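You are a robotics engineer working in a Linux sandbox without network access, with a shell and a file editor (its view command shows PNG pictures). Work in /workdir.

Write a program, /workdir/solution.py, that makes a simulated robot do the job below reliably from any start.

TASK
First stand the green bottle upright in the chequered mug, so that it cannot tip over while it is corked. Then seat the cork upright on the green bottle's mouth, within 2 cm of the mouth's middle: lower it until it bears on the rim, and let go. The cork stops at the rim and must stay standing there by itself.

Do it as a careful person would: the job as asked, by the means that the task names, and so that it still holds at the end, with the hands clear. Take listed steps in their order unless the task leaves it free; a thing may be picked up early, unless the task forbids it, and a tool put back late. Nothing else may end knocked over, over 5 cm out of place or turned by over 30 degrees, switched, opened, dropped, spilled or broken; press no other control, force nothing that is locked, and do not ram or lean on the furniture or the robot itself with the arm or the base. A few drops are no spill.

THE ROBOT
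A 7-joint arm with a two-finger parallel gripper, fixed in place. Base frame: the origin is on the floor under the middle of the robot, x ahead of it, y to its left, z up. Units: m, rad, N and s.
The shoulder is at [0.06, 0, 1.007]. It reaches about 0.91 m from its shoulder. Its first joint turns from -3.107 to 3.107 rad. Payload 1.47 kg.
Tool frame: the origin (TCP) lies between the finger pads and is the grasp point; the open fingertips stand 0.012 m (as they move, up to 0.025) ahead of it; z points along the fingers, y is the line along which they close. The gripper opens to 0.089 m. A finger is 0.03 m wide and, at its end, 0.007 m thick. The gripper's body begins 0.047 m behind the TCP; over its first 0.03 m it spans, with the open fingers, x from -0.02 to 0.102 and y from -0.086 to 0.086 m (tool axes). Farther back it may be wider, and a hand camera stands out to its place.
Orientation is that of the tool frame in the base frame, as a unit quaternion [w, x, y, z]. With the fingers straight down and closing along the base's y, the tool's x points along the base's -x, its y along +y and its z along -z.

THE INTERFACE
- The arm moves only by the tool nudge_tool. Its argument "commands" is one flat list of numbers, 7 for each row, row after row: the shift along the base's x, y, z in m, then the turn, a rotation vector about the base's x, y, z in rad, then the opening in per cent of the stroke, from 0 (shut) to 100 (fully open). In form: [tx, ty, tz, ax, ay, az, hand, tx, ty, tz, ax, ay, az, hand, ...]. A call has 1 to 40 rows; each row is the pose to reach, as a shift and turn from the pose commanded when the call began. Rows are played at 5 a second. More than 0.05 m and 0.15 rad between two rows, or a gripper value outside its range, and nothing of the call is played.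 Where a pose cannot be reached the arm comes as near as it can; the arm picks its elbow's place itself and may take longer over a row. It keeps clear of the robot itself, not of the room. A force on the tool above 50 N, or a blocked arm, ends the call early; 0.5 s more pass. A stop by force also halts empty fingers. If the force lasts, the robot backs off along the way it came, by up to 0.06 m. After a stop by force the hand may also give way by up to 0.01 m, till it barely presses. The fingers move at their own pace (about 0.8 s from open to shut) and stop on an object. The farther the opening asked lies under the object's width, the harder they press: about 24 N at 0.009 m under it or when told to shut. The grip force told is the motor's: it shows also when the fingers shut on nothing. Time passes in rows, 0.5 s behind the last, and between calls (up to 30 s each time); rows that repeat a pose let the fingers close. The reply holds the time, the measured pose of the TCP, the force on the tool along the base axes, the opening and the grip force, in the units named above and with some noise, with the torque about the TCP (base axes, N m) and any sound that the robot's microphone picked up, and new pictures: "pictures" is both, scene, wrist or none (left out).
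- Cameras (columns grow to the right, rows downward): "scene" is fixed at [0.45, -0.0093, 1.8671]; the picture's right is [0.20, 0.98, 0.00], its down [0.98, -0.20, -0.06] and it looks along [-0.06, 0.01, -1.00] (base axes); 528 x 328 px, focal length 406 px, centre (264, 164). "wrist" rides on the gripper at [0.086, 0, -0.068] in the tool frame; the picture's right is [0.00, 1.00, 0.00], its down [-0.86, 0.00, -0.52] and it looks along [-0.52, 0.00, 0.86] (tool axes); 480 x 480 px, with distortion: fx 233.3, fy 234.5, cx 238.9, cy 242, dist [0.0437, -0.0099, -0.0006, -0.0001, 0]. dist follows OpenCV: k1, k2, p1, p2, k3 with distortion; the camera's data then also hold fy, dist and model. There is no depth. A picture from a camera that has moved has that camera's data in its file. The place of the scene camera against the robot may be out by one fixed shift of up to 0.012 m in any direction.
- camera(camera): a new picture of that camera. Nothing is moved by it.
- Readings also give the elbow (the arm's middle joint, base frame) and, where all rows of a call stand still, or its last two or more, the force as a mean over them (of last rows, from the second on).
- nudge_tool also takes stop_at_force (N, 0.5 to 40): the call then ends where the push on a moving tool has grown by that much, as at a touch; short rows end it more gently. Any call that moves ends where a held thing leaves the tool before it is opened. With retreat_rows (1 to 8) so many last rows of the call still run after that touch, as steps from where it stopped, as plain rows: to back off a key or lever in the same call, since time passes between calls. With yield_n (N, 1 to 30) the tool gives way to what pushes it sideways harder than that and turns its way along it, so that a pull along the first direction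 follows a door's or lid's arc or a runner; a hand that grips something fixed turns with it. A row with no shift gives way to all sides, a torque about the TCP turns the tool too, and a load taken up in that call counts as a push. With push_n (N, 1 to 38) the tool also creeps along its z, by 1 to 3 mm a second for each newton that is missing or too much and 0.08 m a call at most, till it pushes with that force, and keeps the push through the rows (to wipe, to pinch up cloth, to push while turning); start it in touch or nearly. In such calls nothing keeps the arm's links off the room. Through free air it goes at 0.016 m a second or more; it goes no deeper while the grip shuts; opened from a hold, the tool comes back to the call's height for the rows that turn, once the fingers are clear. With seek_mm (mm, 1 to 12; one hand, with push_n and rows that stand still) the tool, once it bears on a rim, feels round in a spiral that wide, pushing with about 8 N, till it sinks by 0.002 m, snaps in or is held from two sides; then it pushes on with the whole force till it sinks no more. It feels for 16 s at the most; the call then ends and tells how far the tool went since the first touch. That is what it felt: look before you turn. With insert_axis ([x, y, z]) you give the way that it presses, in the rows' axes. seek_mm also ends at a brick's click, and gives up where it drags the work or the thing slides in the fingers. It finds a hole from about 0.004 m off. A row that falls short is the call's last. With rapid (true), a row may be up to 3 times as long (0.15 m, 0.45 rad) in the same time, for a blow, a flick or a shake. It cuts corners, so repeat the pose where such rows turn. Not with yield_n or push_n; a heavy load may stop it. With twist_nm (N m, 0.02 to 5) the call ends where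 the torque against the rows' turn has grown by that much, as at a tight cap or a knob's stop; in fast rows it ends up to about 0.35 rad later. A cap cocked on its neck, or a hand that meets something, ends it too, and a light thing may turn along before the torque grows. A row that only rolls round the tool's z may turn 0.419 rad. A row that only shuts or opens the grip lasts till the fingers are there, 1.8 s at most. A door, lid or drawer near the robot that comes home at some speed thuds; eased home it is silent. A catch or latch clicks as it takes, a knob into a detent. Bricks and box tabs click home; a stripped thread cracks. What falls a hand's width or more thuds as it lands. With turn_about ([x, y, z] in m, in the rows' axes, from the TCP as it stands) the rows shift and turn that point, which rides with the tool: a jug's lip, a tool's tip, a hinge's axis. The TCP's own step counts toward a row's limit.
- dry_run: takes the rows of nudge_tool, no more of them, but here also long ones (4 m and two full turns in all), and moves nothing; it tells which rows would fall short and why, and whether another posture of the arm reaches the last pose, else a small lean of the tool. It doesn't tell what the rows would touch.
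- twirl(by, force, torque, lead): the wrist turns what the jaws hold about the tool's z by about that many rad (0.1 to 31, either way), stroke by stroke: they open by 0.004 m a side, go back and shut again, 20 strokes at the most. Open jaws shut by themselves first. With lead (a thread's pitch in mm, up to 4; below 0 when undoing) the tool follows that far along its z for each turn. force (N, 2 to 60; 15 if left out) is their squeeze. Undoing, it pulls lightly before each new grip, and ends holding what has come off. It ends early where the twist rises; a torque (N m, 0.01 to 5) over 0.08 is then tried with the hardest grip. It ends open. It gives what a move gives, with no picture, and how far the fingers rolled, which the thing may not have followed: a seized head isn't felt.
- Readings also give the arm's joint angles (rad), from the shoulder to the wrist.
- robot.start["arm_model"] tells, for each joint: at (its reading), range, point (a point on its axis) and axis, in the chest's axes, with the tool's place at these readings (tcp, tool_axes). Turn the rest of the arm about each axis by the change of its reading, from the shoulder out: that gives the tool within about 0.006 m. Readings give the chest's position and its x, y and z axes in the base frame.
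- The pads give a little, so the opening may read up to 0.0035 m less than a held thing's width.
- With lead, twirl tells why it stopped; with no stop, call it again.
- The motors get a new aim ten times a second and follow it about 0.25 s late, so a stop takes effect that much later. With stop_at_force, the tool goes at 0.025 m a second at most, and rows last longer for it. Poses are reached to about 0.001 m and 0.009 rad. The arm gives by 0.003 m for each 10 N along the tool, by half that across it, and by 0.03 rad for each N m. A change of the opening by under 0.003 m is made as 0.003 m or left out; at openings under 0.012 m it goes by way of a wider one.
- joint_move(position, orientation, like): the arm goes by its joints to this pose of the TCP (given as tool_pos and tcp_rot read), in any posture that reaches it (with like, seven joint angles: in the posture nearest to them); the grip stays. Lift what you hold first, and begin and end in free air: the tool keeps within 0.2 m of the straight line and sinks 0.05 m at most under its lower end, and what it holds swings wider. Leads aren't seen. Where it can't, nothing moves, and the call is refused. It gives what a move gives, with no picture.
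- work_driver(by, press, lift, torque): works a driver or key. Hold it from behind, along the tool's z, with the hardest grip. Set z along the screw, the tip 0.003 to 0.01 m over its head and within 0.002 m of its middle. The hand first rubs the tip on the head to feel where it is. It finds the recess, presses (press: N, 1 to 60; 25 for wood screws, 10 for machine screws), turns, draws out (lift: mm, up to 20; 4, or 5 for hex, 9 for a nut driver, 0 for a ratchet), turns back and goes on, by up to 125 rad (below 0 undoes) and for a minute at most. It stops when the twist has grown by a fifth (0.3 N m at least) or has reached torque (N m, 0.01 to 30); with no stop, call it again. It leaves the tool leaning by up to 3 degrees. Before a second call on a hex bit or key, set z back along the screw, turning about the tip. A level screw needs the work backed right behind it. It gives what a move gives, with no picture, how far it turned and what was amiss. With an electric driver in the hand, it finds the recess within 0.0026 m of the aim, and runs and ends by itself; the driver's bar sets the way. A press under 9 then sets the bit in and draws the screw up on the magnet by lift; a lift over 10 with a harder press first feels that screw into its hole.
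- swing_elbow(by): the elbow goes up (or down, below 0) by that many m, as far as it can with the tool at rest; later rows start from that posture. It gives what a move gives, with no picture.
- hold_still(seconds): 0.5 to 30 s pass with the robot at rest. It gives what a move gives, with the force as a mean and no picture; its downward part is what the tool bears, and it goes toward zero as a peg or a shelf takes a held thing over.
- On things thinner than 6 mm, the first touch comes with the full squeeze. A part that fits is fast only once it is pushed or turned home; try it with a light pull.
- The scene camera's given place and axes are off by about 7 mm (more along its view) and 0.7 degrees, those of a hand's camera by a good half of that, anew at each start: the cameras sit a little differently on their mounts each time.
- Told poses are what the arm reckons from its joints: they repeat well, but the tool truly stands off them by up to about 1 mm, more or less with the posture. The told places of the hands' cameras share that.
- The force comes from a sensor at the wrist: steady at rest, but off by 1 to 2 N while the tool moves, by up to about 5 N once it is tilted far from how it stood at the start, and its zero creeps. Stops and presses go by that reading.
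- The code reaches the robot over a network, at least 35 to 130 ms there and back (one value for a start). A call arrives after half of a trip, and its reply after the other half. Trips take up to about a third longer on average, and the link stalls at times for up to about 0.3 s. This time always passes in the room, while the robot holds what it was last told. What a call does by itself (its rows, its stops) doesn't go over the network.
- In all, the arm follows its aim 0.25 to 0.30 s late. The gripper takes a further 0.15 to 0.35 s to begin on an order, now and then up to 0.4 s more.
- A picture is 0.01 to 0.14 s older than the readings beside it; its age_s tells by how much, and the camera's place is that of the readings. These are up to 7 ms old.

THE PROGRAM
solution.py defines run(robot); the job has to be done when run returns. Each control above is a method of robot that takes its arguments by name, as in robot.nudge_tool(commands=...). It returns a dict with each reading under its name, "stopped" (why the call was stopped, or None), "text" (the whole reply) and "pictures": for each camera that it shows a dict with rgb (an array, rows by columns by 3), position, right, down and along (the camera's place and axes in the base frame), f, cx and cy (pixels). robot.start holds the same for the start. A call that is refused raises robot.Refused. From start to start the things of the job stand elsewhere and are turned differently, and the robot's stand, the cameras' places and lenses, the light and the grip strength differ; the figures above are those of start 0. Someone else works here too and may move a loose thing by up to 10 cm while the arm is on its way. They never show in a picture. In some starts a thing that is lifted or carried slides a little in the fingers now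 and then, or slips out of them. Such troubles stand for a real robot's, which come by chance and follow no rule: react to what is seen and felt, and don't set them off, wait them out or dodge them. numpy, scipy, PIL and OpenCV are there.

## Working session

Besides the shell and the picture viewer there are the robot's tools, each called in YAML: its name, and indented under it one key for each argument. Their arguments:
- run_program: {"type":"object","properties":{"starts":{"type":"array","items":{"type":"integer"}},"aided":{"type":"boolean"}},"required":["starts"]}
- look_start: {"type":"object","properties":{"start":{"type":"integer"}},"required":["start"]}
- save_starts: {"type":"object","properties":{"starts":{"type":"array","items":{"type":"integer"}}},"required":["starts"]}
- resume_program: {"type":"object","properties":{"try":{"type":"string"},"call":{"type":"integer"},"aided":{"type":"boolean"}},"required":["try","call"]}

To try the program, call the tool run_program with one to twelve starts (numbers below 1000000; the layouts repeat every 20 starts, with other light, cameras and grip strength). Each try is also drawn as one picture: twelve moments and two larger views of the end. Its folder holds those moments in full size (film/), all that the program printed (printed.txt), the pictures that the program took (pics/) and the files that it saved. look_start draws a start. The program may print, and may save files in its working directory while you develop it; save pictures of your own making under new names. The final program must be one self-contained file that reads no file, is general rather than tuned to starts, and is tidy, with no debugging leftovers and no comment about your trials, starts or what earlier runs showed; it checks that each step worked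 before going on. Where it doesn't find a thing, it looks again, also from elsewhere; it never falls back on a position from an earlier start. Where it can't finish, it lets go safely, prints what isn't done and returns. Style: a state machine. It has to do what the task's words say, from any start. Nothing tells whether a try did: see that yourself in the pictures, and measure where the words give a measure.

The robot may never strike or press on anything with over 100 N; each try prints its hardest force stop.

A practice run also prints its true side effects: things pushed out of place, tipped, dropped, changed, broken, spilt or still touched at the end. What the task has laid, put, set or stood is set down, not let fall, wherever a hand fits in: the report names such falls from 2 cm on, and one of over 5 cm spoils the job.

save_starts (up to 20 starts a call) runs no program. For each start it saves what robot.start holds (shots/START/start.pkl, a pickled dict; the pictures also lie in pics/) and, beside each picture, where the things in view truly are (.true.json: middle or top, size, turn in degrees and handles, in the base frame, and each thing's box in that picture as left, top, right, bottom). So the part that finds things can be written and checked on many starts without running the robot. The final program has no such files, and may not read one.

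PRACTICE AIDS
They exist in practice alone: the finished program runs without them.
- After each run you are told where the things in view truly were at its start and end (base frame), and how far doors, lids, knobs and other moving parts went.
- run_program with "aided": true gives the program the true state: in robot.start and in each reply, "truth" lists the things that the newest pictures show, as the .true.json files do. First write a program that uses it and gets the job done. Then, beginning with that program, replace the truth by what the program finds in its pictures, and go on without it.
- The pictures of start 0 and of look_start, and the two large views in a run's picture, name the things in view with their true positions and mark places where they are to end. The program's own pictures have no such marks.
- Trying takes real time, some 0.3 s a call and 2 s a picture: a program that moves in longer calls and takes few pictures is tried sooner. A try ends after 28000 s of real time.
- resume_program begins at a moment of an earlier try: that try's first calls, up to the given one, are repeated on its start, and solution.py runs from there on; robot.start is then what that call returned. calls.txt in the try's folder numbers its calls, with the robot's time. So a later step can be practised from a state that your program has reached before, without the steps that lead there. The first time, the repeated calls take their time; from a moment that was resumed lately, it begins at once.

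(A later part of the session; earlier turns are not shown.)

```bash
cd /workdir/dev; ls; cat build.sh; wc -l p*.py; cat p3_arm.py
```

```text
ba.py
bak
bak2
build.sh
cands.pkl
cols.pkl
core.py
core_old.py
corkfeat.pkl
corkset.pkl
dir2.pkl
dirset.pkl
joint.py
joint2.py
kin.py
m0.png
m1.png
m2.png
m3.png
m4.png
mont.py
mounts.pkl
mounts2.pkl
mounts3.pkl
o1.txt
o2.txt
ov.py
p1_vision.py
p2_old.py
p2_search.py
p3_arm.py
p4_job.py
probe.py
reach.py
rows.pkl
rows_whole.pkl
setup_bottle.py
setup_bottle2.py
setup_cork.py
setup_moved.py
sheet.png
sheet.py
slides.py
summ.py
t1.py
t10.py
t11.py
t12.py
t13.py
t14.py
t15.py
t16.py
t17.py
t18.py
t19.py
t2.py
t20.py
t21.py
t22.py
t23.py
t24.py
t25.py
t25b.py
t26.py
t27.py
t28.py
t29.py
t3.py
t30.py
t31.py
t32.py
t33.py
t34.py
t35.py
t36.py
t4.py
t5.py
t6.py
t7.py
t8.py
t9.py
tail.py
vis.py
z.png
cd /workdir/dev; cat p1_vision.py p2_search.py p3_arm.py p4_job.py > core.py
case "$1" in dev) cat core.py tail.py $2 > ../solution.py;; final) cp core.py ../solution.py;; esac
  336 p1_vision.py
  116 p2_old.py
  136 p2_search.py
  184 p3_arm.py
  552 p4_job.py
  108 probe.py
 1432 total


# ---------------------------------------------------------------- the arm

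SWING = np.radians(28)      # the hand's usual heading off straight out: clear of the wrist's stop
WRIST_BACK = 0.247          # from the TCP to the middle of the wrist
ARM_SPAN = 0.649            # from the shoulder to the wrist, with the arm stretched
# Balls (x, y, z, radius; tool frame) that wrap the open fingers, the hand and its camera.
HAND_BALLS = np.array([(0, 0.05, -0.005, 0.022), (0, -0.05, -0.005, 0.022),
                       (0, 0.055, -0.07, 0.033), (0, -0.055, -0.07, 0.033), (0, 0, -0.085, 0.04),
                       (0.08, 0.025, -0.072, 0.034), (0.08, -0.025, -0.072, 0.034),
                       (0, 0, -0.15, 0.055)])


class Slipped(Exception):
    """The held thing has left the fingers."""


class Blocked(Exception):
    """A move has not got to its end."""


def bearing(place):
    """The direction from the shoulder to the place."""
    return heading_of(place - SHOULDER)


def within(place, radius):
    """The place, drawn in toward the shoulder until it lies within the radius."""
    return place - level(bearing(place)) * max(0.0, apart(place, SHOULDER) - radius)


@dataclass
class Pose:
    """A pose of the tool whose fingers close horizontally. They lean by tilt from straight down
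    toward the heading; the camera sits behind them and looks toward the heading."""
    position: np.ndarray
    heading: float
    tilt: float

    @classmethod
    def swung(cls, position, tilt, swing=SWING):
        return cls(position, bearing(position) + swing, tilt)

    @property
    def axes(self):
        y = level(self.heading + np.pi / 2)
        z = np.sin(self.tilt) * level(self.heading) - np.cos(self.tilt) * UP
        return np.column_stack([np.cross(y, z), y, z])

    @property
    def swing(self):
        return self.heading - bearing(self.position)

    @property
    def wrist(self):
        return self.position - WRIST_BACK * self.axes[:, 2]

    @property
    def balls(self):
        """The middles and radii of balls that wrap the hand and the near end of the forearm."""
        hand = self.position + HAND_BALLS[:, :3] @ self.axes.T
        forearm = self.wrist + np.outer([0, 0.08, 0.16], unit(SHOULDER + 0.3 * UP - self.wrist))
        return np.vstack([hand, forearm]), np.append(HAND_BALLS[:, 3], [0.06] * 3)

    @property
    def sag(self):
        """How far the hand reaches below the TCP."""
        middles, radii = self.balls
        return self.position[2] - (middles[:, 2] - radii).min()

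    def raised(self, z):
        """The pose at this height, drawn in toward the shoulder as far as the arm then needs."""
        wrist = self.wrist + (z - self.position[2]) * UP
        radius = np.sqrt((ARM_SPAN - 0.025) ** 2 - (wrist[2] - SHOULDER[2]) ** 2)
        return self.shifted(within(wrist, radius) - self.wrist)

    def shifted(self, shift):
        return Pose(self.position + shift, self.heading, self.tilt)

    def drawn_back(self):
        """The pose backed off along the fingers, clear of what was between them."""
        return self.shifted(-0.065 * self.axes[:, 2])

    def toward(self, goal, share):
        return Pose(self.position + share * (goal.position - self.position),
                    self.heading + share * (goal.heading - self.heading),
                    self.tilt + share * (goal.tilt - self.tilt))

    def turn_to(self, goal):
        return abs(goal.heading - self.heading) + abs(goal.tilt - self.tilt)

    def room(self, thing):
        """The gap between the hand and the thing."""
        middles, radii = self.balls
        height = np.clip((middles - thing.foot) @ thing.axis, 0, thing.shape.height)
        outer = middles - thing.at(height[:, None])
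        along = outer @ thing.axis
        across = np.linalg.norm(outer - along[:, None] * thing.axis, axis=1)
        across = np.maximum(across - thing.shape.radius_at(height), 0)
        return (np.hypot(across, along) - radii).min()


class Arm:
    """The robot's moves, each of them checked."""

    def __init__(self, robot):
        self.robot = robot
        self.reading = robot.start
        self.opening = 100.0
        self.loaded = False

    @property
    def hand(self):
        axes = Rotation.from_quat(np.roll(self.reading["tcp_rot"], -1)).as_matrix()
        return Hand(np.array(self.reading["tool_pos"]), axes, self.reading["gripper_width"])

    @property
    def pose(self):
        hand = self.hand
        heading = heading_of(hand.axes[:, 1]) - np.pi / 2
        tilt = np.arctan2(hand.axes[:, 2] @ level(heading), -hand.axes[2, 2])
        by_joints = bearing(hand.position) + np.pi - self.reading["joint angles"][-1]
        turns = round((by_joints - heading) / (2 * np.pi))
        return Pose(hand.position, heading + 2 * np.pi * turns, tilt)

    def picture(self):
        return self.robot.camera(camera="wrist")["pictures"]["wrist"]

    def unfold(self, pose):
        """Go by the joints to the pose, with the elbow up."""
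        quaternion = np.roll(Rotation.from_matrix(pose.axes).as_quat(), 1)
        self.reading = self.robot.joint_move(
            position=pose.position.tolist(), orientation=quaternion.tolist(),
            like=[bearing(pose.position), -0.3, 0.0, 1.8, 0.0, 1.7, np.pi - pose.swing])

    def split(self, route, step, turn):
        """The route as poses that lie at most a step and a turn apart."""
        poses = []
        for last, goal in zip([self.pose, *route], route):
            length = np.linalg.norm(goal.position - last.position)
            count = int(np.ceil(max(length / step, last.turn_to(goal) / turn, 1)))
            poses += [last.toward(goal, (k + 1) / count) for k in range(count)]
        return poses

    def rows(self, poses):
        """The poses as the commands of one call."""
        hand = self.hand
        return [float(value) for pose in poses for value in
                (*(pose.position - hand.position),
                 *Rotation.from_matrix(pose.axes @ hand.axes.T).as_rotvec(), self.opening)]

    def reaches(self, route):
        reply = self.robot.dry_run(commands=self.rows(self.split(route, 0.15, 0.4)))
        return "would fall short" not in reply["text"]

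    def play(self, poses, **options):
        self.reading = self.robot.nudge_tool(commands=self.rows(poses), **options)
        if self.loaded and self.hand.width < 0.008:
            raise Slipped

    def move(self, *route, step=0.03):
        """Go through free air along the route."""
        poses = self.split(route, step, 0.1)
        for first in range(0, len(poses), 25):
            part = poses[first:first + 25]
            self.play(part + part[-1:])
            short = np.linalg.norm(self.hand.position - part[-1].position)
            if self.reading["stopped"] or short > 0.015:
                raise Blocked

    def feel(self, goal, force, step=0.005):
        """Go slowly toward the goal; tells whether a touch ended the move."""
        poses = self.split([goal], step, 0.05)
        for first in range(0, len(poses), 40):
            self.play(poses[first:first + 40], stop_at_force=force)
            if self.reading["stopped"]:
                return True
        return False

    def set_fingers(self, width):
        self.opening = float(np.clip(100 * width / OPEN_WIDTH, 0, 100))
        self.loaded = False
        self.reading = self.robot.nudge_tool(commands=[0, 0, 0, 0, 0, 0, self.opening] * 3)
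```

```bash
cd /workdir/dev; cat p4_job.py
```

```text
# ---------------------------------------------------------------- grasps

@dataclass
class Handling:
    """How a kind of piece is gripped and set down."""
    grip: float             # the TCP's height over the foot of the standing piece
    tilts: tuple            # of the hand in degrees, the most convenient first
    lying_grip: float       # the same for a piece that lies on its side
    lying_ways: tuple       # tilts, each with the hand's heading counted from the piece's axis
    widths: tuple           # between which the fingers shut on it
    slide: float            # how far it may slide in the fingers from one look to the next
    play: float             # and how far it may turn there
    aim: float              # how well it must be in line with its seat before it is lowered
    seated: float           # how far from the middle of its seat it may stand


HANDLING = {
    BOTTLE: Handling(grip=0.2, tilts=(22, 35, 50, 62),
                     lying_grip=0.105, lying_ways=((-25, 0), (-40, 0), (-12, 0), (-35, 180)),
                     widths=(0.019, 0.064), slide=0.04, play=0.004, aim=0.004, seated=0.012),
    CORK: Handling(grip=0.035, tilts=(20, 30, 5),
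                   lying_grip=0.021, lying_ways=((-20, 0), (-35, 0), (-5, 0), (10, 0), (-50, 0),
                                                 (-35, 180), (-50, 180)),
                   widths=(0.015, 0.028), slide=0.012, play=0.04, aim=0.0025, seated=0.007),
}
SWINGS = np.radians((28, 60, 90, 332, 300, 270, 135, 225, 180))


def grasp_of(thing, tilt, swing):
    """The tool's pose for gripping the thing.

    For a lying thing the swing counts from its axis; at 0, tilting the hand will stand it up. An
    overturned thing is taken with the pads' front edge, so that it can be laid on its side.
    """
    handling = HANDLING[thing.shape]
    if not thing.lies:
        height = min(thing.foot[2], thing.top[2]) + handling.grip
        pose = Pose.swung(np.array([*thing.middle[:2], height]), tilt, swing)
        return pose if thing.axis[2] > 0 else pose.shifted(-0.01 * level(pose.heading))
    heading = heading_of(thing.axis) + swing
    spot = thing.middle + (handling.lying_grip - thing.shape.height / 2) * level(heading)
    swing = np.clip((heading - bearing(spot)) % (2 * np.pi), 0.2, 2 * np.pi - 0.2)
    pose = Pose.swung(spot, tilt, swing)
    lowest = spot[2] - FINGERTIP * np.cos(tilt) - PAD_HALF * abs(np.sin(tilt))
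    return pose.shifted(-pose.axes[:, 2] * max(0.004, TABLE_Z + 0.003 - lowest) / np.cos(tilt))


def can_stand(held):
    """Whether the held thing (tool frame) can be stood up without pointing the fingers up."""
    return held.axis[2] < 0.4


def holding(held, spot, swing):
    """The pose that holds the thing's foot at the spot: upright if it can, else on its side."""
    tilt = np.arctan2(-held.axis[0], -held.axis[2])
    if not can_stand(held):
        tilt = tilt % -(2 * np.pi) + np.pi / 2
    pose = Pose.swung(spot, tilt, swing)
    return pose.shifted(-pose.axes @ held.foot)


def fit_in_hand(view, held, screens):
    """The held thing (tool frame) as the view shows it: it may have slid in the fingers."""
    hand, play = view.hand, HANDLING[held.shape].play
    thing = hand.to_base(held)
    across = hand.axes[:, 1]
    beside = np.cross(thing.axis, across)
    freedom = np.zeros((5, 6))
    freedom[:3, :3] = 0.003 * thing.axis, 0.0015 * beside, 0.001 * across
    freedom[3:, 3:] = play * across, min(play, 0.015) * beside
    best, least = thing, -1.0
    for slide in np.arange(0, HANDLING[held.shape].slide, 0.007):
        guess = fit([view], thing.moved(np.eye(3), -slide * UP), freedom, screens, hand.position)
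        alike = likeness([view], guess, screens)[0]
        if guess.score > CLEAR and alike > least:
            best, least = guess, alike + 0.05
    return hand.to_tool(best)


# ---------------------------------------------------------------- the job

HEADROOM = 0.025
ROOMY = 0.04            # a gap round the hand that also takes in the mug's handle
LOOKOUT_Z = 1.15
CLOSE_LOOK_Z = 1.1
LOOKOUTS = [Pose.swung(SHOULDER + radius * level(np.radians(angle)), 0.0).raised(LOOKOUT_Z)
            for radius, angle in ((0.4, 20), (0.4, -12), (0.4, -45), (0.48, -25), (0.48, 5),
                                  (0.48, 35), (0.35, 55), (0.3, 0))]
EASY_REACH = 0.55       # from the shoulder: within it a piece can be gripped in any way
WIDE_TURN = 1.3
MAX_VISITS = 30
MAX_SWEEPS = 3


class Job:
    """The state machine. Each state is a method that returns the next state.

    unfold -> survey, then for the bottle and after it for the cork:
    approach -> close_in -> grip -> carry -> aim -> lower -> release -> check.
    A thing that is not where it was leads to find, one that slips out to after_slip.
    """

    def __init__(self, robot):
        self.arm = Arm(robot)
        self.mounts = []        # measurements of the hand camera's mounting error
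        self.things = {}        # what stands about, by shape
        self.last_seen = {}     # where to begin looking for a thing that is missing
        self.dismissed = []     # places where the piece seemed to be but could not be taken
        self.sweeps = 0         # how often the whole table was searched in vain
        self.piece = BOTTLE     # the shape to be placed next
        self.fallen = False     # whether the piece may have fallen over
        self.choice = None      # the tilt and swing that it is gripped with
        self.grasp = None
        self.held = None        # the piece in the tool's frame, while it is gripped
        self.stopover = None    # a spot where it must be set down and gripped anew, if any
        self.misses = 0         # how often it was lowered in vain in this grip
        self.swing = SWING      # of the hand while it sets the piece down
        self.trouble = None

    def run(self):
        state, visits = self.unfold, Counter()
        while state:
            visits[state, self.piece] += 1
            if visits[state, self.piece] > MAX_VISITS:
                state = self.fail(f"the step '{state.__name__}' keeps failing")
            try:
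                state = state()
            except Slipped:
                state = self.after_slip
            except (Blocked, self.arm.robot.Refused):
                state = self.after_block

    def fail(self, trouble):
        self.trouble = trouble
        return self.give_up

    # ------------------------------------------------------------ seeing

    def others(self, *shapes):
        return [thing for shape, thing in self.things.items() if shape not in shapes]

    def note(self, shape, thing):
        """Remember where the shape is, or that it is missing; tells whether it is there."""
        if thing:
            self.things[shape] = thing
            self.last_seen.setdefault(shape, thing.middle)
        else:
            self.things.pop(shape, None)
        return thing is not None

    def snap(self):
        """A picture with the hand's pose; the first ones with open fingers calibrate the camera."""
        picture, hand = self.arm.picture(), self.arm.hand
        if len(self.mounts) < 5 and hand.width > OPEN_WIDTH - 0.001:
            mount, score = measure_mount(picture, hand)
            if score > 0.8:
                self.mounts.append(mount)
        return picture, hand

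    def view_of(self, picture, hand):
        return View(picture, hand, np.median(self.mounts or [np.zeros(6)], axis=0))

    def look(self):
        """A new view. It also tells how the held piece sits in the fingers by now."""
        view = self.view_of(*self.snap())
        if self.held:
            self.held = fit_in_hand(view, self.held, self.others())
            view.screens = [view.hand.to_base(self.held)]
        return view

    def confirm(self, views, shape, guesses):
        """Whether the views bear out one of the guesses; a fallen cork is also tried reversed."""
        if shape is CORK and self.fallen:
            guesses = guesses + [resting(shape, guess.middle, -guess.axis) for guess in guesses
                                 if guess.foot[2] < TABLE_Z + 0.05]
        return self.note(shape, best_of(views, guesses, self.others(shape)))

    def guesses(self, views, shape, centre=SHOULDER, radius=0.95):
        """Where on the table about the centre the views seem to show the shape."""
        fallen = self.fallen and shape is self.piece
        return self.sifted(search(views, shape, centre, radius, self.others(shape), fallen))

    def sifted(self, guesses):
        """The guesses, without those at places that have been dismissed."""
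        return [guess for guess in guesses
                if all(apart(guess.middle, place) > 0.02 for place in self.dismissed)]

    def track(self, view, shape):
        """Whether the view shows the thing, where it was or moved a little.

        A fallen piece may lie any way round, so that a new place for it needs a better likeness.
        """
        thing = self.things[shape]
        least = STRIKING if self.fallen and shape is self.piece else 0.0
        elsewhere = [guess for guess in self.guesses([view], shape, thing.middle, 0.13)
                     if guess.offset(thing) > 0.012 and guess.score > least]
        return self.confirm([view], shape, [thing] + elsewhere)

    def seat(self):
        """Where the piece's foot is to go: the floor of the mug, or the bottle's mouth."""
        if self.stopover is not None:
            return self.stopover
        return self.things[MUG].at(MUG_FLOOR) if self.piece is BOTTLE else self.things[BOTTLE].top

    def track_seat(self, view):
        """Whether the seat is there, as far as the view can tell; its place is updated."""
        if self.stopover is not None:
            return True
        mug = self.things[MUG]
        if view.edges(mug, self.others(MUG))[2] > 0.2 and not self.track(view, MUG):
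            return False
        if self.piece is CORK and not self.confirm([view], BOTTLE, [self.bottle_in_mug()]):
            return self.note(MUG, None)
        return True

    def bottle_in_mug(self):
        """Where the bottle is expected once it stands in the mug."""
        floor, bottle = self.things[MUG].at(MUG_FLOOR), self.things.get(BOTTLE)
        if bottle and apart(bottle.foot, floor) < HANDLING[BOTTLE].seated:
            floor[:2] = bottle.foot[:2]
        return Thing(BOTTLE, floor, UP)

    # ------------------------------------------------------------ planning

    def route(self, goal):
        """The way to the goal: up, across over everything that stands about, and down."""
        here = self.arm.pose
        if apart(here.position, goal.position) < 0.02 and here.turn_to(goal) < 0.15:
            return [goal]
        tallest = max([TABLE_Z + BOTTLE.height] + [thing.highest for thing in self.others()])
        z = tallest + max(here.sag, goal.sag)
        if self.held:
            line = np.linspace(here.position, goal.position, 30)
            below = [thing.highest for thing in self.others()
                     if apart(line, thing.top).min() < 0.13]
            z = max(z, max([TABLE_Z + 0.05] + below) + np.linalg.norm(self.held.foot))
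        z += HEADROOM
        return [end.raised(z) for end in (here, goal) if end.position[2] < z - 0.005] + [goal]

    def face(self, goal):
        """Make a wide turn of the empty hand beforehand, high up and by the joints."""
        here = self.arm.pose
        if not self.held and abs(goal.heading - here.heading) > WIDE_TURN:
            self.arm.move(here.raised(LOOKOUT_Z))
            self.arm.unfold(Pose(within(goal.position, 0.42), goal.heading, 0.0).raised(LOOKOUT_Z))

    def can_go(self, way):
        """Whether the arm can travel to the way's first pose and go on through the others."""
        if any(np.linalg.norm(pose.wrist - SHOULDER) > ARM_SPAN for pose in way):
            return False
        self.face(way[0])
        return self.arm.reaches(self.route(way[0]) + way[1:])

    def travel(self, goal):
        self.face(goal)
        self.arm.move(*self.route(goal))

    def choose(self, ways):
        """Of the ways (lists of poses, by key) the key of a roomy one that is in reach, or None."""
        def room(way):
            poses = self.arm.split(self.route(way[0]) + way[1:], 0.04, 1.0)[-12:]
            gaps = [pose.room(thing) for pose in poses for thing in self.others(self.piece)]
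            return round(min(gaps + [ROOMY]), 2)

        rooms = {key: room(way) for key, way in ways.items()}
        keys = sorted((key for key in ways if rooms[key] > 0), key=lambda key: -rooms[key])
        return next((key for key in keys if self.can_go(ways[key])), None)

    def standoff(self, grasp):
        """The pose a little back along the fingers, and over all that is near the grasp."""
        near = [thing.highest for thing in self.others() if grasp.room(thing) < ROOMY]
        rise = max(near + [TABLE_Z + CORK.height]) + grasp.sag + 0.02 - grasp.position[2]
        rise = max(rise, 0.045)
        back = np.clip(rise * np.tan(grasp.tilt), -0.07, 0.07)
        return grasp.shifted(rise * UP - back * level(grasp.heading))

    def over_seat(self, gap, swing=None):
        """The pose that holds the piece with its foot this far over its seat."""
        return holding(self.held, self.seat() + gap * UP, self.swing if swing is None else swing)

    def entry_gap(self):
        """How far over its seat the piece's foot is clear of it."""
        mug = self.things[MUG]
        depth = mug.top[2] - self.seat()[2] if apart(self.seat(), mug.foot) < MUG.bore else 0.0
        return 0.015 + max(depth, 0.0)

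    def free_spot(self, place):
        """The free spot on the table, in easy reach, that is nearest to the place."""
        place = np.array([*place[:2], TABLE_Z])
        spots = [spot for spot in place + square(0.42, 0.03)
                 if spot[0] > TABLE_FRONT + 0.08 and apart(spot, SHOULDER) < EASY_REACH
                 and all(apart(spot, thing.middle) > 0.16 for thing in self.others())]
        return min(spots, key=lambda spot: apart(spot, place), default=place)

    def lookouts(self, shape):
        """Poses to look for the shape from: about where it was seen last, then all around."""
        poses = list(LOOKOUTS)
        if shape in self.last_seen:
            place = within(self.last_seen[shape], 0.55)
            ahead, left = level(bearing(place) + np.array([0, np.pi / 2]))
            poses[:0] = [Pose.swung(place - back * ahead + aside * left, 0.0).raised(CLOSE_LOOK_Z)
                         for back, aside in ((0.05, 0.15), (0.16, 0.0), (0.05, -0.15))]
        if self.held:
            z = TABLE_Z + BOTTLE.height + np.linalg.norm(self.held.foot) + HEADROOM
            here = self.arm.pose
            tilt = np.clip(here.tilt, 0.0, 0.6)
            poses = [Pose.swung(pose.position, tilt, here.swing).raised(max(z, LOOKOUT_Z))
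                     for pose in poses]
        return poses

    # ------------------------------------------------------------ states

    def unfold(self):
        """Bring the arm into its working posture."""
        self.arm.unfold(LOOKOUTS[0])
        self.arm.set_fingers(OPEN_WIDTH)
        return self.survey

    def survey(self):
        """Look over the table from three places and note what stands on it."""
        shots = [self.snap()]
        for pose in LOOKOUTS[1:3]:
            self.travel(pose)
            shots.append(self.snap())
        views = [self.view_of(*shot) for shot in shots]
        for shape in (MUG, BOTTLE, OTHER_BOTTLE, CORK):
            self.confirm(views, shape, self.guesses(views, shape))
        return self.resume

    def resume(self):
        """Go on with the piece, once it and its seat are known."""
        if self.missing():
            return self.find
        return self.carry if self.held else self.approach

    def missing(self):
        """The first shape that is needed next and whose place is not known, or None."""
        needed = [MUG] + [BOTTLE] * (self.piece is CORK) + [self.piece] * (not self.held)
        return next((shape for shape in needed if shape not in self.things), None)

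    def find(self):
        """Look for what is missing from one place after another, then anew and more widely."""
        shape, views = self.missing(), []
        for pose in self.lookouts(shape):
            if self.can_go([pose]):
                self.travel(pose)
                views = views[-2:] + [self.look()]
                if len(views) == 3 and self.spot(views, shape):
                    return self.resume
        self.sweeps += 1
        if self.sweeps >= MAX_SWEEPS:
            return self.fail(f"the {shape.name} is nowhere to be found within reach")
        self.fallen, self.dismissed = self.fallen or shape is self.piece, []
        return self.find

    def spot(self, views, shape):
        """Whether the views show the shape on its seat, near its last place or anywhere else."""
        guesses = []
        if shape is BOTTLE:
            guesses.append(self.bottle_in_mug())
        if shape is CORK:
            guesses.append(Thing(CORK, self.things[BOTTLE].top, UP))
        if shape not in (MUG, self.piece):
            return self.confirm(views, shape, guesses)
        near = self.guesses(views, shape, self.last_seen.get(shape, SHOULDER), 0.25)
        return (self.confirm(views, shape, self.sifted(guesses) + near)
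                or self.confirm(views, shape, self.guesses(views, shape)))

    def approach(self):
        """Bring the open hand before the piece and see whether it is still there."""
        thing, handling, ways = self.things[self.piece], HANDLING[self.piece], {}
        standing_ways = [(tilt, swing) for swing in SWINGS for tilt in np.radians(handling.tilts)]
        for tilt, swing in np.radians(handling.lying_ways) if thing.lies else standing_ways:
            grasp = grasp_of(thing, tilt, swing)
            ways[tilt, swing] = [self.standoff(grasp), grasp, grasp.shifted(0.04 * UP)]
        self.choice = self.choose(ways)
        if self.choice:
            standoff, self.grasp, _ = ways[self.choice]
            self.travel(standoff)
            if self.track(self.look(), self.piece):
                return self.close_in if self.follow(thing) else self.approach
        self.dismissed.append(thing.middle)
        self.note(self.piece, None)
        return self.find

    def follow(self, before):
        """Suit the grasp to where the piece is seen now, unless that needs a new approach."""
        thing = self.things[self.piece]
        grasp = grasp_of(thing, *self.choice)
        if thing.offset(before) > 0.02 or grasp.turn_to(self.grasp) > 0.4:
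            return False
        self.grasp = grasp
        return True

    def close_in(self):
        """Bring the fingers round the piece and see that it is between them."""
        thing, retreat = self.things[self.piece], self.standoff(self.grasp)
        touched = self.arm.feel(self.grasp, force=4)
        if self.track(self.look(), self.piece) and not touched and self.follow(thing):
            return self.grip if self.things[self.piece].offset(thing) < 0.003 else self.close_in
        self.arm.move(retreat, step=0.015)
        return self.resume

    def grip(self):
        """Shut the fingers, lift the piece a little and see that it has come along.

        A piece held the wrong way round, or a bottle that lay or has slid, needs a second grip.
        """
        thing = self.things[self.piece]
        self.arm.set_fingers(0.0)
        narrowest, widest = HANDLING[self.piece].widths
        if not narrowest < self.arm.hand.width < widest:
            self.arm.set_fingers(OPEN_WIDTH)
            self.arm.move(self.standoff(self.grasp), step=0.015)
            return self.approach
        held = self.arm.hand.to_tool(thing)
        self.held = held = Thing(self.piece, held.foot * [1, 0, 1], unit(held.axis * [1, 0, 1]))
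        self.note(self.piece, None)
        self.arm.loaded, self.dismissed, self.misses = True, [], 0
        self.arm.move(self.arm.pose.shifted(0.03 * UP), step=0.015)
        self.look()
        if not can_stand(self.held):
            self.stopover = self.free_spot(thing.middle) + self.piece.radius * UP
        elif self.piece is BOTTLE and thing.lies:
            self.stopover = resting(self.piece, thing.middle, UP).foot
        elif self.piece is BOTTLE and self.held.offset(held) > 0.012:
            self.stopover = thing.foot
            return self.lower
        return self.carry

    def carry(self):
        """Take the piece to its seat; the bottle stops beside the mug, so as not to hide it."""
        gap, ways = self.entry_gap() + HEADROOM, {}
        for swing in SWINGS[abs(SWINGS - self.arm.pose.swing) < 2.5]:
            down = self.over_seat(0.0, swing)
            ways[swing] = [self.over_seat(gap, swing), down, down.drawn_back()]
        self.swing = self.choose(ways)
        if self.swing is None:
            return self.fail(f"the place for the {self.piece.name} is out of reach")
        over = self.over_seat(gap)
        if self.piece is BOTTLE and self.stopover is None:
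            side = np.sign((self.arm.pose.position - over.position) @ over.axes[:, 1])
            over = over.shifted(0.09 * side * over.axes[:, 1] - 0.04 * level(over.heading))
        self.travel(over)
        return self.aim if self.track_seat(self.look()) else self.resume

    def aim(self):
        """Hold the piece just over its seat until a look shows the two in line."""
        goal = self.over_seat(self.entry_gap())
        if apart(self.arm.pose.position, goal.position) > 0.01:
            self.arm.move(goal.shifted(HEADROOM * UP), goal, step=0.02)
        else:
            self.arm.move(goal, step=0.01)
        if not self.track_seat(self.look()):
            return self.resume
        return self.lower if apart(self.miss(), 0.0) < HANDLING[self.piece].aim else self.aim

    def miss(self):
        """Where the held piece's foot is, counted from its seat."""
        return self.arm.hand.to_base(self.held).foot - self.seat()

    def lower(self):
        """Lower the piece until it bears, and see that it does so on its seat."""
        start = self.arm.pose
        end = start.shifted(-self.miss())
        touched = self.miss()[2] > 0.03 and self.arm.feel(end.shifted(0.012 * UP), force=3)
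        touched = touched or self.arm.feel(end.shifted(-0.008 * UP), force=2, step=0.002)
        if self.track_seat(self.look()) and touched:
            miss = self.miss()
            if abs(miss[2]) < 0.007 and apart(miss, 0.0) < HANDLING[self.piece].seated:
                return self.release
        self.arm.move(start.shifted(HEADROOM * UP), step=0.015)
        self.misses += 1
        if self.piece is BOTTLE and self.misses > 1:
            self.stopover = self.free_spot(self.grasp.position)
        return self.resume

    def release(self):
        """Let go and draw the hand back along the fingers."""
        thing = self.arm.hand.to_base(self.held)
        self.let_go()
        if self.stopover is None:
            foot = np.array([*thing.foot[:2], self.seat()[2]])
            self.note(self.piece, Thing(self.piece, foot, UP))
            return self.check
        self.stopover = None
        self.note(self.piece, resting(self.piece, thing.middle, thing.axis))
        return self.approach

    def let_go(self):
        self.held = None
        self.arm.set_fingers(self.arm.hand.width + 0.035)
        self.arm.move(self.arm.pose.drawn_back(), step=0.015)
        self.arm.set_fingers(OPEN_WIDTH)

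    def check(self):
        """See from two places that the piece stands upright on its seat by itself."""
        views, seat = [], self.seat()
        ahead, left = level(bearing(seat) + SWING + np.array([0, np.pi / 2]))
        for aside in (-0.05, 0.05):
            self.travel(Pose.swung(seat - 0.1 * ahead + aside * left, 0.0).raised(CLOSE_LOOK_Z))
            views.append(self.look())
        self.last_seen[self.piece] = seat
        if not self.confirm(views, self.piece, [self.things[self.piece]]):
            self.fallen = True
            return self.find
        if self.piece is BOTTLE and not self.confirm(views, MUG, [self.things[MUG]]):
            return self.find
        if apart(self.things[self.piece].foot, self.seat()) > HANDLING[self.piece].seated:
            return self.approach
        if self.piece is CORK:
            return self.finish
        self.piece, self.fallen = CORK, False
        return self.resume

    def finish(self):
        print("The green bottle stands in the mug and the cork stands on its mouth.")

    def after_slip(self):
        """The piece has fallen: get clear of it, and find out where it is."""
        if self.held:
            print(f"The {self.piece.name} has slipped out of the fingers.")
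            self.last_seen[self.piece] = self.arm.hand.to_base(self.held).middle
        self.held, self.stopover, self.fallen, self.arm.loaded = None, None, True, False
        self.travel(self.lookouts(self.piece)[0])
        self.arm.set_fingers(OPEN_WIDTH)
        return self.resume

    def after_block(self):
        """A move was stopped or refused: rise and look again."""
        self.arm.feel(self.arm.pose.shifted(0.04 * UP), force=10)
        if not self.held:
            self.arm.set_fingers(OPEN_WIDTH)
            self.note(self.piece, None)
        return self.resume

    def give_up(self):
        """Put back what is held, get clear, and tell what is left undone."""
        with suppress(Slipped, Blocked, self.arm.robot.Refused):
            if self.held:
                self.travel(self.grasp.shifted(0.03 * UP))
                self.arm.feel(self.grasp.shifted(-0.005 * UP), force=3)
                self.let_go()
            self.travel(LOOKOUTS[0])
        undone = "The green bottle is not in the mug and the" if self.piece is BOTTLE else "The"
        print(f"{undone} cork is not on the bottle: {self.trouble}.")


def run(robot):
    Job(robot).run()
```

```bash
cd /workdir/dev; cat p1_vision.py p2_search.py
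```

```text
"""Stand the green bottle in the chequered mug, then seat the cork on its mouth.

Things are found by laying their outlines on the edges in the pictures. The job is a state
machine (class Job): every state checks its own result and names the state that follows.
"""
from collections import Counter
from contextlib import suppress
from dataclasses import dataclass
from functools import cached_property

import cv2
import numpy as np
from scipy.spatial.transform import Rotation

UP = np.array([0.0, 0.0, 1.0])
SHOULDER = np.array([0.06, 0.0, 1.007])
TABLE_Z = 0.75
MUG_FLOOR = 0.008       # the inside floor of the mug, over the table
PAD_HALF = 0.015        # half the width of a finger
FINGERTIP = 0.024       # how far nearly shut fingers reach beyond the TCP
OPEN_WIDTH = 0.0887
IN_SIGHT = 0.07         # the share of a thing's outline that must show for it to be judged
CLEAR = 0.6             # the share of what shows that must lie on edges for it to count as seen


# ---------------------------------------------------------------- geometry

def unit(v):
    return v / np.maximum(np.linalg.norm(v, axis=-1, keepdims=True), 1e-12)


def level(angle):
    """The horizontal unit vector with this heading."""
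    return np.stack([np.cos(angle), np.sin(angle), np.zeros_like(angle)], axis=-1)


def heading_of(v):
    return float(np.arctan2(v[1], v[0]))


def apart(a, b):
    """Horizontal distance."""
    return np.linalg.norm((a - b)[..., :2], axis=-1)


class Shape:
    """A solid of revolution, given as (radius, height) pairs in mm from its foot up."""

    def __init__(self, name, profile, spacing, creases=False, bore=None):
        self.name = name
        self.radii, self.heights = np.array(profile, float).T / 1000
        self.radius, self.height = self.radii.max(), self.heights[-1]
        self.spacing = spacing      # between the points of its outline
        self.creases = creases      # the edges of its end faces show against its side
        self.bore = bore            # inner radius of an open top

    def radius_at(self, height):
        return np.interp(height, self.heights, self.radii)


BOTTLE_PROFILE = [(29.2, 0), (29.2, 120.5), (13.4, 170), (11.4, 214), (13.1, 216), (13.1, 225)]
BOTTLE = Shape("green bottle", BOTTLE_PROFILE, 0.004)
OTHER_BOTTLE = Shape("other bottle", BOTTLE_PROFILE, 0.004)
MUG = Shape("chequered mug", [(41, 0), (43.3, 101)], 0.005, bore=0.0387)
CORK = Shape("cork", [(11.8, 0), (9.8, 30)], 0.002, creases=True)


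@dataclass
class Thing:
    """A shape at a place: the middle of its foot, and its axis from foot to top."""
    shape: Shape
    foot: np.ndarray
    axis: np.ndarray
    score: float = 0.0      # the share of its outline that lies on edges

    def at(self, height):
        return self.foot + height * self.axis

    @property
    def top(self):
        return self.at(self.shape.height)

    @property
    def middle(self):
        return self.at(self.shape.height / 2)

    @property
    def lies(self):
        return abs(self.axis[2]) < 0.7

    @property
    def highest(self):
        """The height of its highest point."""
        return max(self.foot[2], self.top[2]) + (self.shape.radius if self.lies else 0.0)

    def moved(self, turn, shift, pivot=0.0):
        return Thing(self.shape, pivot + turn @ (self.foot - pivot) + shift, turn @ self.axis,
                     self.score)

    def offset(self, other):
        return max(np.linalg.norm(self.foot - other.foot), np.linalg.norm(self.top - other.top))

    def covers(self, eye, points, grow=0.0, behind=False):
        """Which sight lines from the eye cut the solid before the points (or also behind them)."""
        rays = points - eye
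        reach = np.linalg.norm(rays, axis=-1, keepdims=True)
        rays = rays / reach
        span = np.hypot(self.shape.height / 2, self.shape.radius) + abs(grow)
        depth = (rays @ (self.middle - eye))[:, None] + np.linspace(-span, span, 90)
        inner = eye - self.foot + depth[..., None] * rays[:, None]
        height = inner @ self.axis
        radius = np.linalg.norm(inner - height[..., None] * self.axis, axis=-1)
        cut = ((radius < self.shape.radius_at(height) + grow)
               & (height > -grow) & (height < self.shape.height + grow))
        return (cut & (behind | (depth < reach))).any(axis=1)

    def outline(self, eye):
        """Points and tangents of the edges that show from the eye."""
        shape = self.shape
        eye_height = (eye - self.foot) @ self.axis
        radial = eye - self.at(eye_height)
        near = unit(radial)
        side = np.cross(self.axis, near)

        def outward(angle):
            return np.multiply.outer(np.cos(angle), near) + np.multiply.outer(np.sin(angle), side)

        def circle(radius, height):
            out = outward(np.arange(0, 2 * np.pi, 0.75 * shape.spacing / radius))
            return self.at(height) + radius * out, np.cross(self.axis, out), out

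        parts = []
        for r0, r1, h0, h1 in zip(shape.radii, shape.radii[1:], shape.heights, shape.heights[1:]):
            slope = (r1 - r0) / (h1 - h0)
            graze = (r0 + slope * (eye_height - h0)) / max(np.linalg.norm(radial), 1e-6)
            if abs(graze) < 1:
                rise = np.arange(shape.spacing / 2, h1 - h0, shape.spacing)[:, None]
                for out in outward(np.arccos(graze) * np.array([1, -1])):
                    way = self.axis + slope * out
                    parts.append((self.at(h0) + r0 * out + rise * way, unit(way) + 0 * rise))
        parts += [circle(shape.radii[end], shape.heights[end])[:2] for end in (0, -1)]
        points, tangents = (np.vstack(part) for part in zip(*parts))
        shown = ~self.covers(eye, points, grow=-0.0004, behind=not shape.creases)
        points, tangents = points[shown], tangents[shown]
        if shape.bore:
            ring, along, out = circle(shape.bore, shape.height)
            facing = ((eye - ring) * out).sum(axis=1) > 0
            return np.vstack([points, ring[facing]]), np.vstack([tangents, along[facing]])
        return points, tangents


@dataclass
class Hand:
    """The tool's place, its axes (as columns) and its opening."""
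    position: np.ndarray
    axes: np.ndarray
    width: float

    def to_tool(self, thing):
        return thing.moved(self.axes.T, -self.axes.T @ self.position)

    def to_base(self, thing):
        return thing.moved(self.axes, self.position)

    def covers(self, eye, points):
        """Which points show on or close beside the fingers or the gripper's body."""
        eye = (eye - self.position) @ self.axes
        rays = (points - self.position) @ self.axes - eye
        tip = 0.013 + 0.013 * np.sqrt(max(0.0, 1 - self.width / OPEN_WIDTH))
        hidden = np.zeros(points.shape[:-1], bool)
        for x in np.linspace(-PAD_HALF, PAD_HALF, 5):
            cross = eye + rays * ((x - eye[0]) / np.minimum(rays[..., :1], -1e-9))
            beside, ahead = np.abs(cross[..., 1]) - self.width / 2, cross[..., 2]
            hidden |= (beside > -0.0015) & (beside < 0.011) & (ahead < tip)
        return hidden | (ahead < -0.04) | ((beside > 0) & (ahead < tip - 0.036))

    def finger_edges(self):
        """Points and tangents of the wide open fingers' outline, as the hand camera sees it."""
        lines = [((15, 7.1, 8), (15, 7.1, -4)), ((15, 8.1, -10), (15, 8.1, -24)),
                 ((15, 3, 10), (15, 6.5, 10)), ((11, 0, 10.9), (-11, 0, 10.9)),
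                 ((-15, 0, 6), (-15, 0, -22))]
        points, tangents = [], []
        for line in np.array(lines) / 1000 + [0, OPEN_WIDTH / 2, 0]:
            for start, end in (line, line * [1, -1, 1]):
                points.append(np.linspace(start, end, 8))
                tangents.append(np.tile(unit(end - start), (8, 1)))
        return self.position + np.vstack(points) @ self.axes.T, np.vstack(tangents) @ self.axes.T


# ---------------------------------------------------------------- pictures

class View:
    """A picture of the hand camera; mount is that camera's error (shift, turn) in its own axes."""

    def __init__(self, picture, hand, mount):
        axes = np.column_stack([picture["right"], picture["down"], picture["along"]])
        axes = Rotation.from_matrix(axes).as_matrix()
        self.eye = np.asarray(picture["position"], float) + axes @ mount[:3]
        self.axes = axes @ Rotation.from_rotvec(mount[3:]).as_matrix()
        self.focal = np.array([picture["f"], picture["fy"]])
        self.centre = np.array([picture["cx"], picture["cy"]]) - 0.5
        self.distortion = picture["dist"]
        self.hand = hand
        self.screens = []       # what the hand holds
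        self.colour = cv2.GaussianBlur(np.log(picture["rgb"].astype(np.float32) + 25), (0, 0), 0.7)

    def project(self, points):
        local = (points - self.eye) @ self.axes
        x, y = (np.clip(local[..., k] / np.maximum(local[..., 2], 1e-3), -1.6, 1.6) for k in (0, 1))
        k1, k2, p1, p2, k3 = self.distortion
        rr = x * x + y * y
        gain = 1 + rr * (k1 + rr * (k2 + rr * k3))
        bent = [x * gain + 2 * p1 * x * y + p2 * (rr + 2 * x * x),
                y * gain + 2 * p2 * x * y + p1 * (rr + 2 * y * y)]
        return np.stack(bent, axis=-1) * self.focal + self.centre

    def shows(self, points, screens=()):
        """Which points lie in the picture and are hidden neither by the hand nor by the screens."""
        pixels = self.project(points)
        shown = ((pixels > 3) & (pixels < np.array(self.colour.shape[1::-1]) - 4)).all(axis=-1)
        shown &= ~self.hand.covers(self.eye, points)
        for screen in (*self.screens, *screens):
            shown &= ~screen.covers(self.eye, points, grow=0.002)
        return shown

    def edges(self, thing, screens=()):
        """Points and tangents of the thing's outline in sight, and their share of the whole."""
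        points, tangents = thing.outline(self.eye)
        shown = self.shows(points, screens)
        return points[shown], tangents[shown], shown.sum() / max(len(shown), 1)

    def sample(self, image, pixels):
        return cv2.remap(image, pixels.astype(np.float32), None, cv2.INTER_LINEAR,
                         borderMode=cv2.BORDER_REPLICATE)

    def read(self, image, points):
        """The image's values where the points show."""
        return self.sample(image, self.project(points)[None])[0]

    def trace(self, points, tangents):
        """Where the points of a curve show, and the picture's directions along and across it."""
        pixels = self.project(points)
        along = unit(self.project(points + 1e-4 * tangents) - pixels)
        return pixels, along, along[:, ::-1] * [1, -1]

    def contrast(self, points, tangents, steps):
        """How strong an edge runs beside each point of a curve, at half-pixel steps across it."""
        pixels, along, across = self.trace(points, tangents)
        line = pixels[:, None] + steps[:, None] * across[:, None]
        colour = [self.sample(self.colour, line + k * along[:, None]) for k in (-1.5, 0, 1.5)]
        return 2 * np.linalg.norm(np.gradient(np.mean(colour, axis=0), axis=1), axis=-1)

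    @cached_property
    def grain(self):
        """Each pixel's edge direction as a vector at twice its angle, shorter where it is faint."""
        dx, dy = (cv2.Sobel(self.colour, -1, k, 1 - k) / 8 for k in (1, 0))
        tensor = np.dstack([term.sum(axis=-1) for term in
                            (dx * dx - dy * dy, 2 * dx * dy, dx * dx + dy * dy)])
        tensor = cv2.GaussianBlur(tensor, (0, 0), 0.8)
        return tensor[..., :2] / (tensor[..., 2:] + 0.015 ** 2)

    @cached_property
    def chequering(self):
        """High where white and orange alternate closely."""
        warmth = self.colour[..., 0] - self.colour[..., 2]
        ripple = np.abs(warmth - cv2.GaussianBlur(warmth, (0, 0), 4))
        return cv2.GaussianBlur(np.minimum(ripple, 0.2), (0, 0), 2)


def align(curves, pivot, freedom):
    """The small rigid motion that lays curves best on the edges in their pictures.

    curves: (view, points, tangents) each. freedom: one row (shift, turn about the pivot) for each
    way to move, as long as the motion expected. Gives the motion and the share of points on edges.
    """
    steps = np.arange(-24, 24.1, 0.5)
    slopes, strengths = [], []
    for view, points, tangents in curves:
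        pixels, _, across = view.trace(points, tangents)
        moves = freedom[:, None, :3] + np.cross(freedom[:, None, 3:], points - pivot)
        slopes.append(((view.project(points + 0.01 * moves) - pixels) * across).sum(-1).T * 100)
        strengths.append(view.contrast(points, tangents, steps))
    slope, strength = np.vstack(slopes), np.vstack(strengths)
    merit = strength / (strength + 0.06)
    rows = np.arange(len(slope))

    def pick(table, offsets):
        columns = np.rint((offsets - steps[0]) * 2).astype(int)
        return table[rows, np.clip(columns, 0, len(steps) - 1)]

    def worth(tries):
        return pick(merit, tries @ slope.T).sum(axis=1) - 0.5 * (tries ** 2).sum(axis=1)

    tries = np.random.default_rng(0).normal(size=(600 * len(freedom), len(freedom)))
    tries[0] = 0
    tries = tries[np.argsort(-worth(tries))[:12]]
    for blur in (2.0, 1.5, 1.0, 1.0, 1.0):
        offsets = tries @ slope.T
        pull = strength ** 3 * np.exp(-0.5 * ((steps - offsets[..., None]) / blur) ** 2) + 1e-30
        edges = (pull * steps).sum(axis=-1) / pull.sum(axis=-1)
        weight = 2 * pick(merit, edges) ** 2 / (1 + ((edges - offsets) / blur) ** 2)
        normal = np.einsum("tn,ni,nj->tij", weight, slope, slope) + np.eye(len(freedom))
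        tries = np.linalg.solve(normal, ((weight * edges) @ slope)[..., None])[..., 0]
    best = tries[np.argmax(worth(tries))]
    offsets = slope @ best
    on = np.max([pick(strength, offsets + k) for k in (-1, -0.5, 0, 0.5, 1)], axis=0)
    off = np.min([pick(strength, offsets + k) for k in (-3.5, 3.5)], axis=0)
    return best @ freedom, float(np.mean((on > 0.03) & (on > 2 * off)))


def measure_mount(picture, hand):
    """The hand camera's mounting error, from where the open fingers show, and how well they fit."""
    mount, spread = np.zeros(6), np.array([0.004, 0.004, 0.006, 0.005, 0.005, 0.005])
    for share in (1.0, 0.4, 0.2):
        view = View(picture, hand, mount)
        axes = np.kron(np.eye(2), view.axes)
        motion, score = align([(view, *hand.finger_edges())], view.eye, (axes * spread * share).T)
        mount = mount - motion @ axes
    return mount, score


def fit(views, thing, freedom, screens=(), pivot=None):
    """The thing, moved within its freedom to where the views show it; score 0 if they don't."""
    pivot = thing.middle if pivot is None else pivot
    for share in (1.0, 0.3):
        curves = []
        for view in views:
            points, tangents, share_shown = view.edges(thing, screens)
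            if share_shown >= IN_SIGHT:
                curves.append((view, points, tangents))
        if not curves:
            return Thing(thing.shape, thing.foot, thing.axis)
        motion, score = align(curves, pivot, freedom * share)
        thing = thing.moved(Rotation.from_rotvec(motion[3:]).as_matrix(), motion[:3], pivot)
        thing.score = score
    return thing


# ---------------------------------------------------------------- finding things

TILE = 0.06
TABLE_FRONT = 0.3       # nothing nearer to the robot than this is on the table
ALIKE = 0.25            # the least likeness of a thing that counts as seen
STRIKING = 0.45         # a likeness that the grain of floor or table hardly ever has


def resting(shape, place, axis):
    """The shape at rest on the table: on an end or on its side, whichever the axis is nearer to."""
    if abs(axis[2]) > 0.7:
        axis, height = np.sign(axis[2]) * UP, shape.height / 2
    else:
        taper = (shape.radii[0] - shape.radii[1]) / shape.heights[1]
        axis = unit(level(heading_of(axis)) - taper * UP)
        height = shape.radii[0] - taper * shape.height / 2
    middle = np.array([place[0], place[1], TABLE_Z + height])
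    return Thing(shape, middle - axis * shape.height / 2, axis)


def square(half, step):
    """A level grid of points about the origin."""
    ticks = np.arange(-half, half + 1e-9, step)
    return np.array([(x, y, 0.0) for x in ticks for y in ticks])


def likeness(views, thing, screens, shifts=np.zeros((1, 3))):
    """For each shift of the thing, how well the grain of the views runs along its outline.

    The cork, which any two stripes would resemble, is judged by the worse of its two directions.
    """
    total, weights = np.zeros(len(shifts)), 1.0
    for view in views:
        points, tangents, _ = view.edges(thing, screens)
        if not len(points):
            continue
        pixels, directions, _ = view.trace(points, tangents)
        x, y = directions.T
        wanted = np.column_stack([y * y - x * x, -2 * x * y])
        slopes = (view.project(points + 1e-3 * np.eye(3)[:, None]) - pixels) * 1e3
        grain = view.sample(view.grain, pixels + np.tensordot(shifts, slopes, 1))
        along = wanted @ wanted.mean(axis=0) > 0
        groups = np.column_stack([along, ~along] if thing.shape is CORK else [along | ~along])
        agreement = (grain * wanted).sum(axis=-1) @ groups / np.maximum(groups.sum(axis=0), 1)
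        length = thing.shape.spacing * view.focal[0] / np.linalg.norm(points - view.eye, axis=1)
        weight = min(length.sum() / 90, 2.0) ** 2
        total += weight * agreement.min(axis=1)
        weights += weight
    return total / weights


def has_colour(view, shape, spots):
    """Which of the spots show in the colours of this kind of thing."""
    if shape is MUG:
        return view.read(view.chequering, spots) > 0.03
    red, green, blue = view.read(view.colour, spots).T
    if shape is CORK:
        return (red > green) & (red < green + 0.6) & (green > blue + 0.1) & (green > 4.2)
    return (green > np.maximum(red, blue) - 0.12) == (shape is BOTTLE)


def coloured_right(views, thing, screens):
    """Whether most of what shows of the thing has the colours of its kind."""
    votes = []
    low, high = (0.42, 0.68) if thing.shape in (MUG, CORK) else (0.1, 0.9)
    for view in views:
        spots = thing.at(thing.shape.height * np.linspace(low, high, 9)[:, None])
        if thing.shape is MUG:
            facing = heading_of(view.eye - thing.foot)
            spots += MUG.radius * level(facing + np.linspace(-0.7, 0.7, 9))
        votes.extend(has_colour(view, thing.shape, spots)[view.shows(spots, screens)])
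    return len(votes) > 0 and np.mean(votes) > 0.5


def scan(views, shape, axes, centre, radius):
    """The shape with each of the axes, at its best place in each tile about the centre."""
    shifts = square(TILE / 2, 0.003)
    tiles = square(TILE * np.ceil(radius / TILE), TILE) + centre
    for tile in tiles[(apart(tiles, centre) < radius + TILE / 2) & (tiles[:, 0] > TABLE_FRONT)]:
        spots = resting(shape, tile, axes[0]).middle + shifts[::5]
        seeing = [view for view in views if view.shows(spots).any()]
        if not any(shape is MUG or has_colour(view, shape, spots).any() for view in seeing):
            continue
        for axis in axes:
            guess = resting(shape, tile, axis)
            scores = likeness(seeing, guess, (), shifts)
            guess.score = scores.max()
            yield guess.moved(np.eye(3), shifts[scores.argmax()])


def search(views, shape, centre, radius, screens, fallen):
    """Guesses for the shape on the table about the centre, best first. Unless fallen, it stands."""
    guesses = list(scan(views, shape, [UP], centre, radius))
    if fallen:
        turns = np.linspace(0, 2 * np.pi, int(shape.height / 0.0022), endpoint=False)
        guesses += scan(views, shape, level(turns), centre, radius)
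    guesses = sorted(guesses, key=lambda guess: -guess.score)[:60]
    return [guess for guess in guesses if coloured_right(views, guess, screens)][:8]


def settle(views, guess, screens):
    """The guess, slid level into the place where the views show it."""
    spin = 0.004 / guess.shape.height if guess.lies else 0.0
    freedom = np.diag([0.0035, 0.0035, 0, 0, 0, spin])
    return fit(views, guess, freedom[freedom.any(axis=1)], screens)


def snugness(views, thing, screens):
    """How closely the thing's outline keeps to the crests of the edges beside it.

    Its sides, whose taper tells one end from the other, count once more by themselves.
    """
    whole, sides = [0.0], [0.0]
    for view in views:
        points, tangents, _ = view.edges(thing, screens)
        if len(points):
            strength = view.contrast(points, tangents, np.linspace(-3, 3, 13))
            shares = strength[:, 6] / (strength.max(axis=1) + 0.02)
            whole.extend(shares)
            sides.extend(shares[np.abs(tangents @ thing.axis) > 0.9])
    return np.mean(whole) + np.mean(sides)


def best_of(views, guesses, screens):
    """The guess that suits the views best once it is settled, or None if none does."""
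    best, least = None, 0.0
    for guess in guesses:
        thing = settle(views, guess, screens)
        alike = likeness(views, thing, screens)[0]
        merit = thing.score + alike + snugness(views, thing, screens)
        if thing.score > CLEAR and alike > ALIKE and merit > least:
            if thing.shape is not CORK or coloured_right(views, thing, screens):
                best, least = thing, merit
    return best
```

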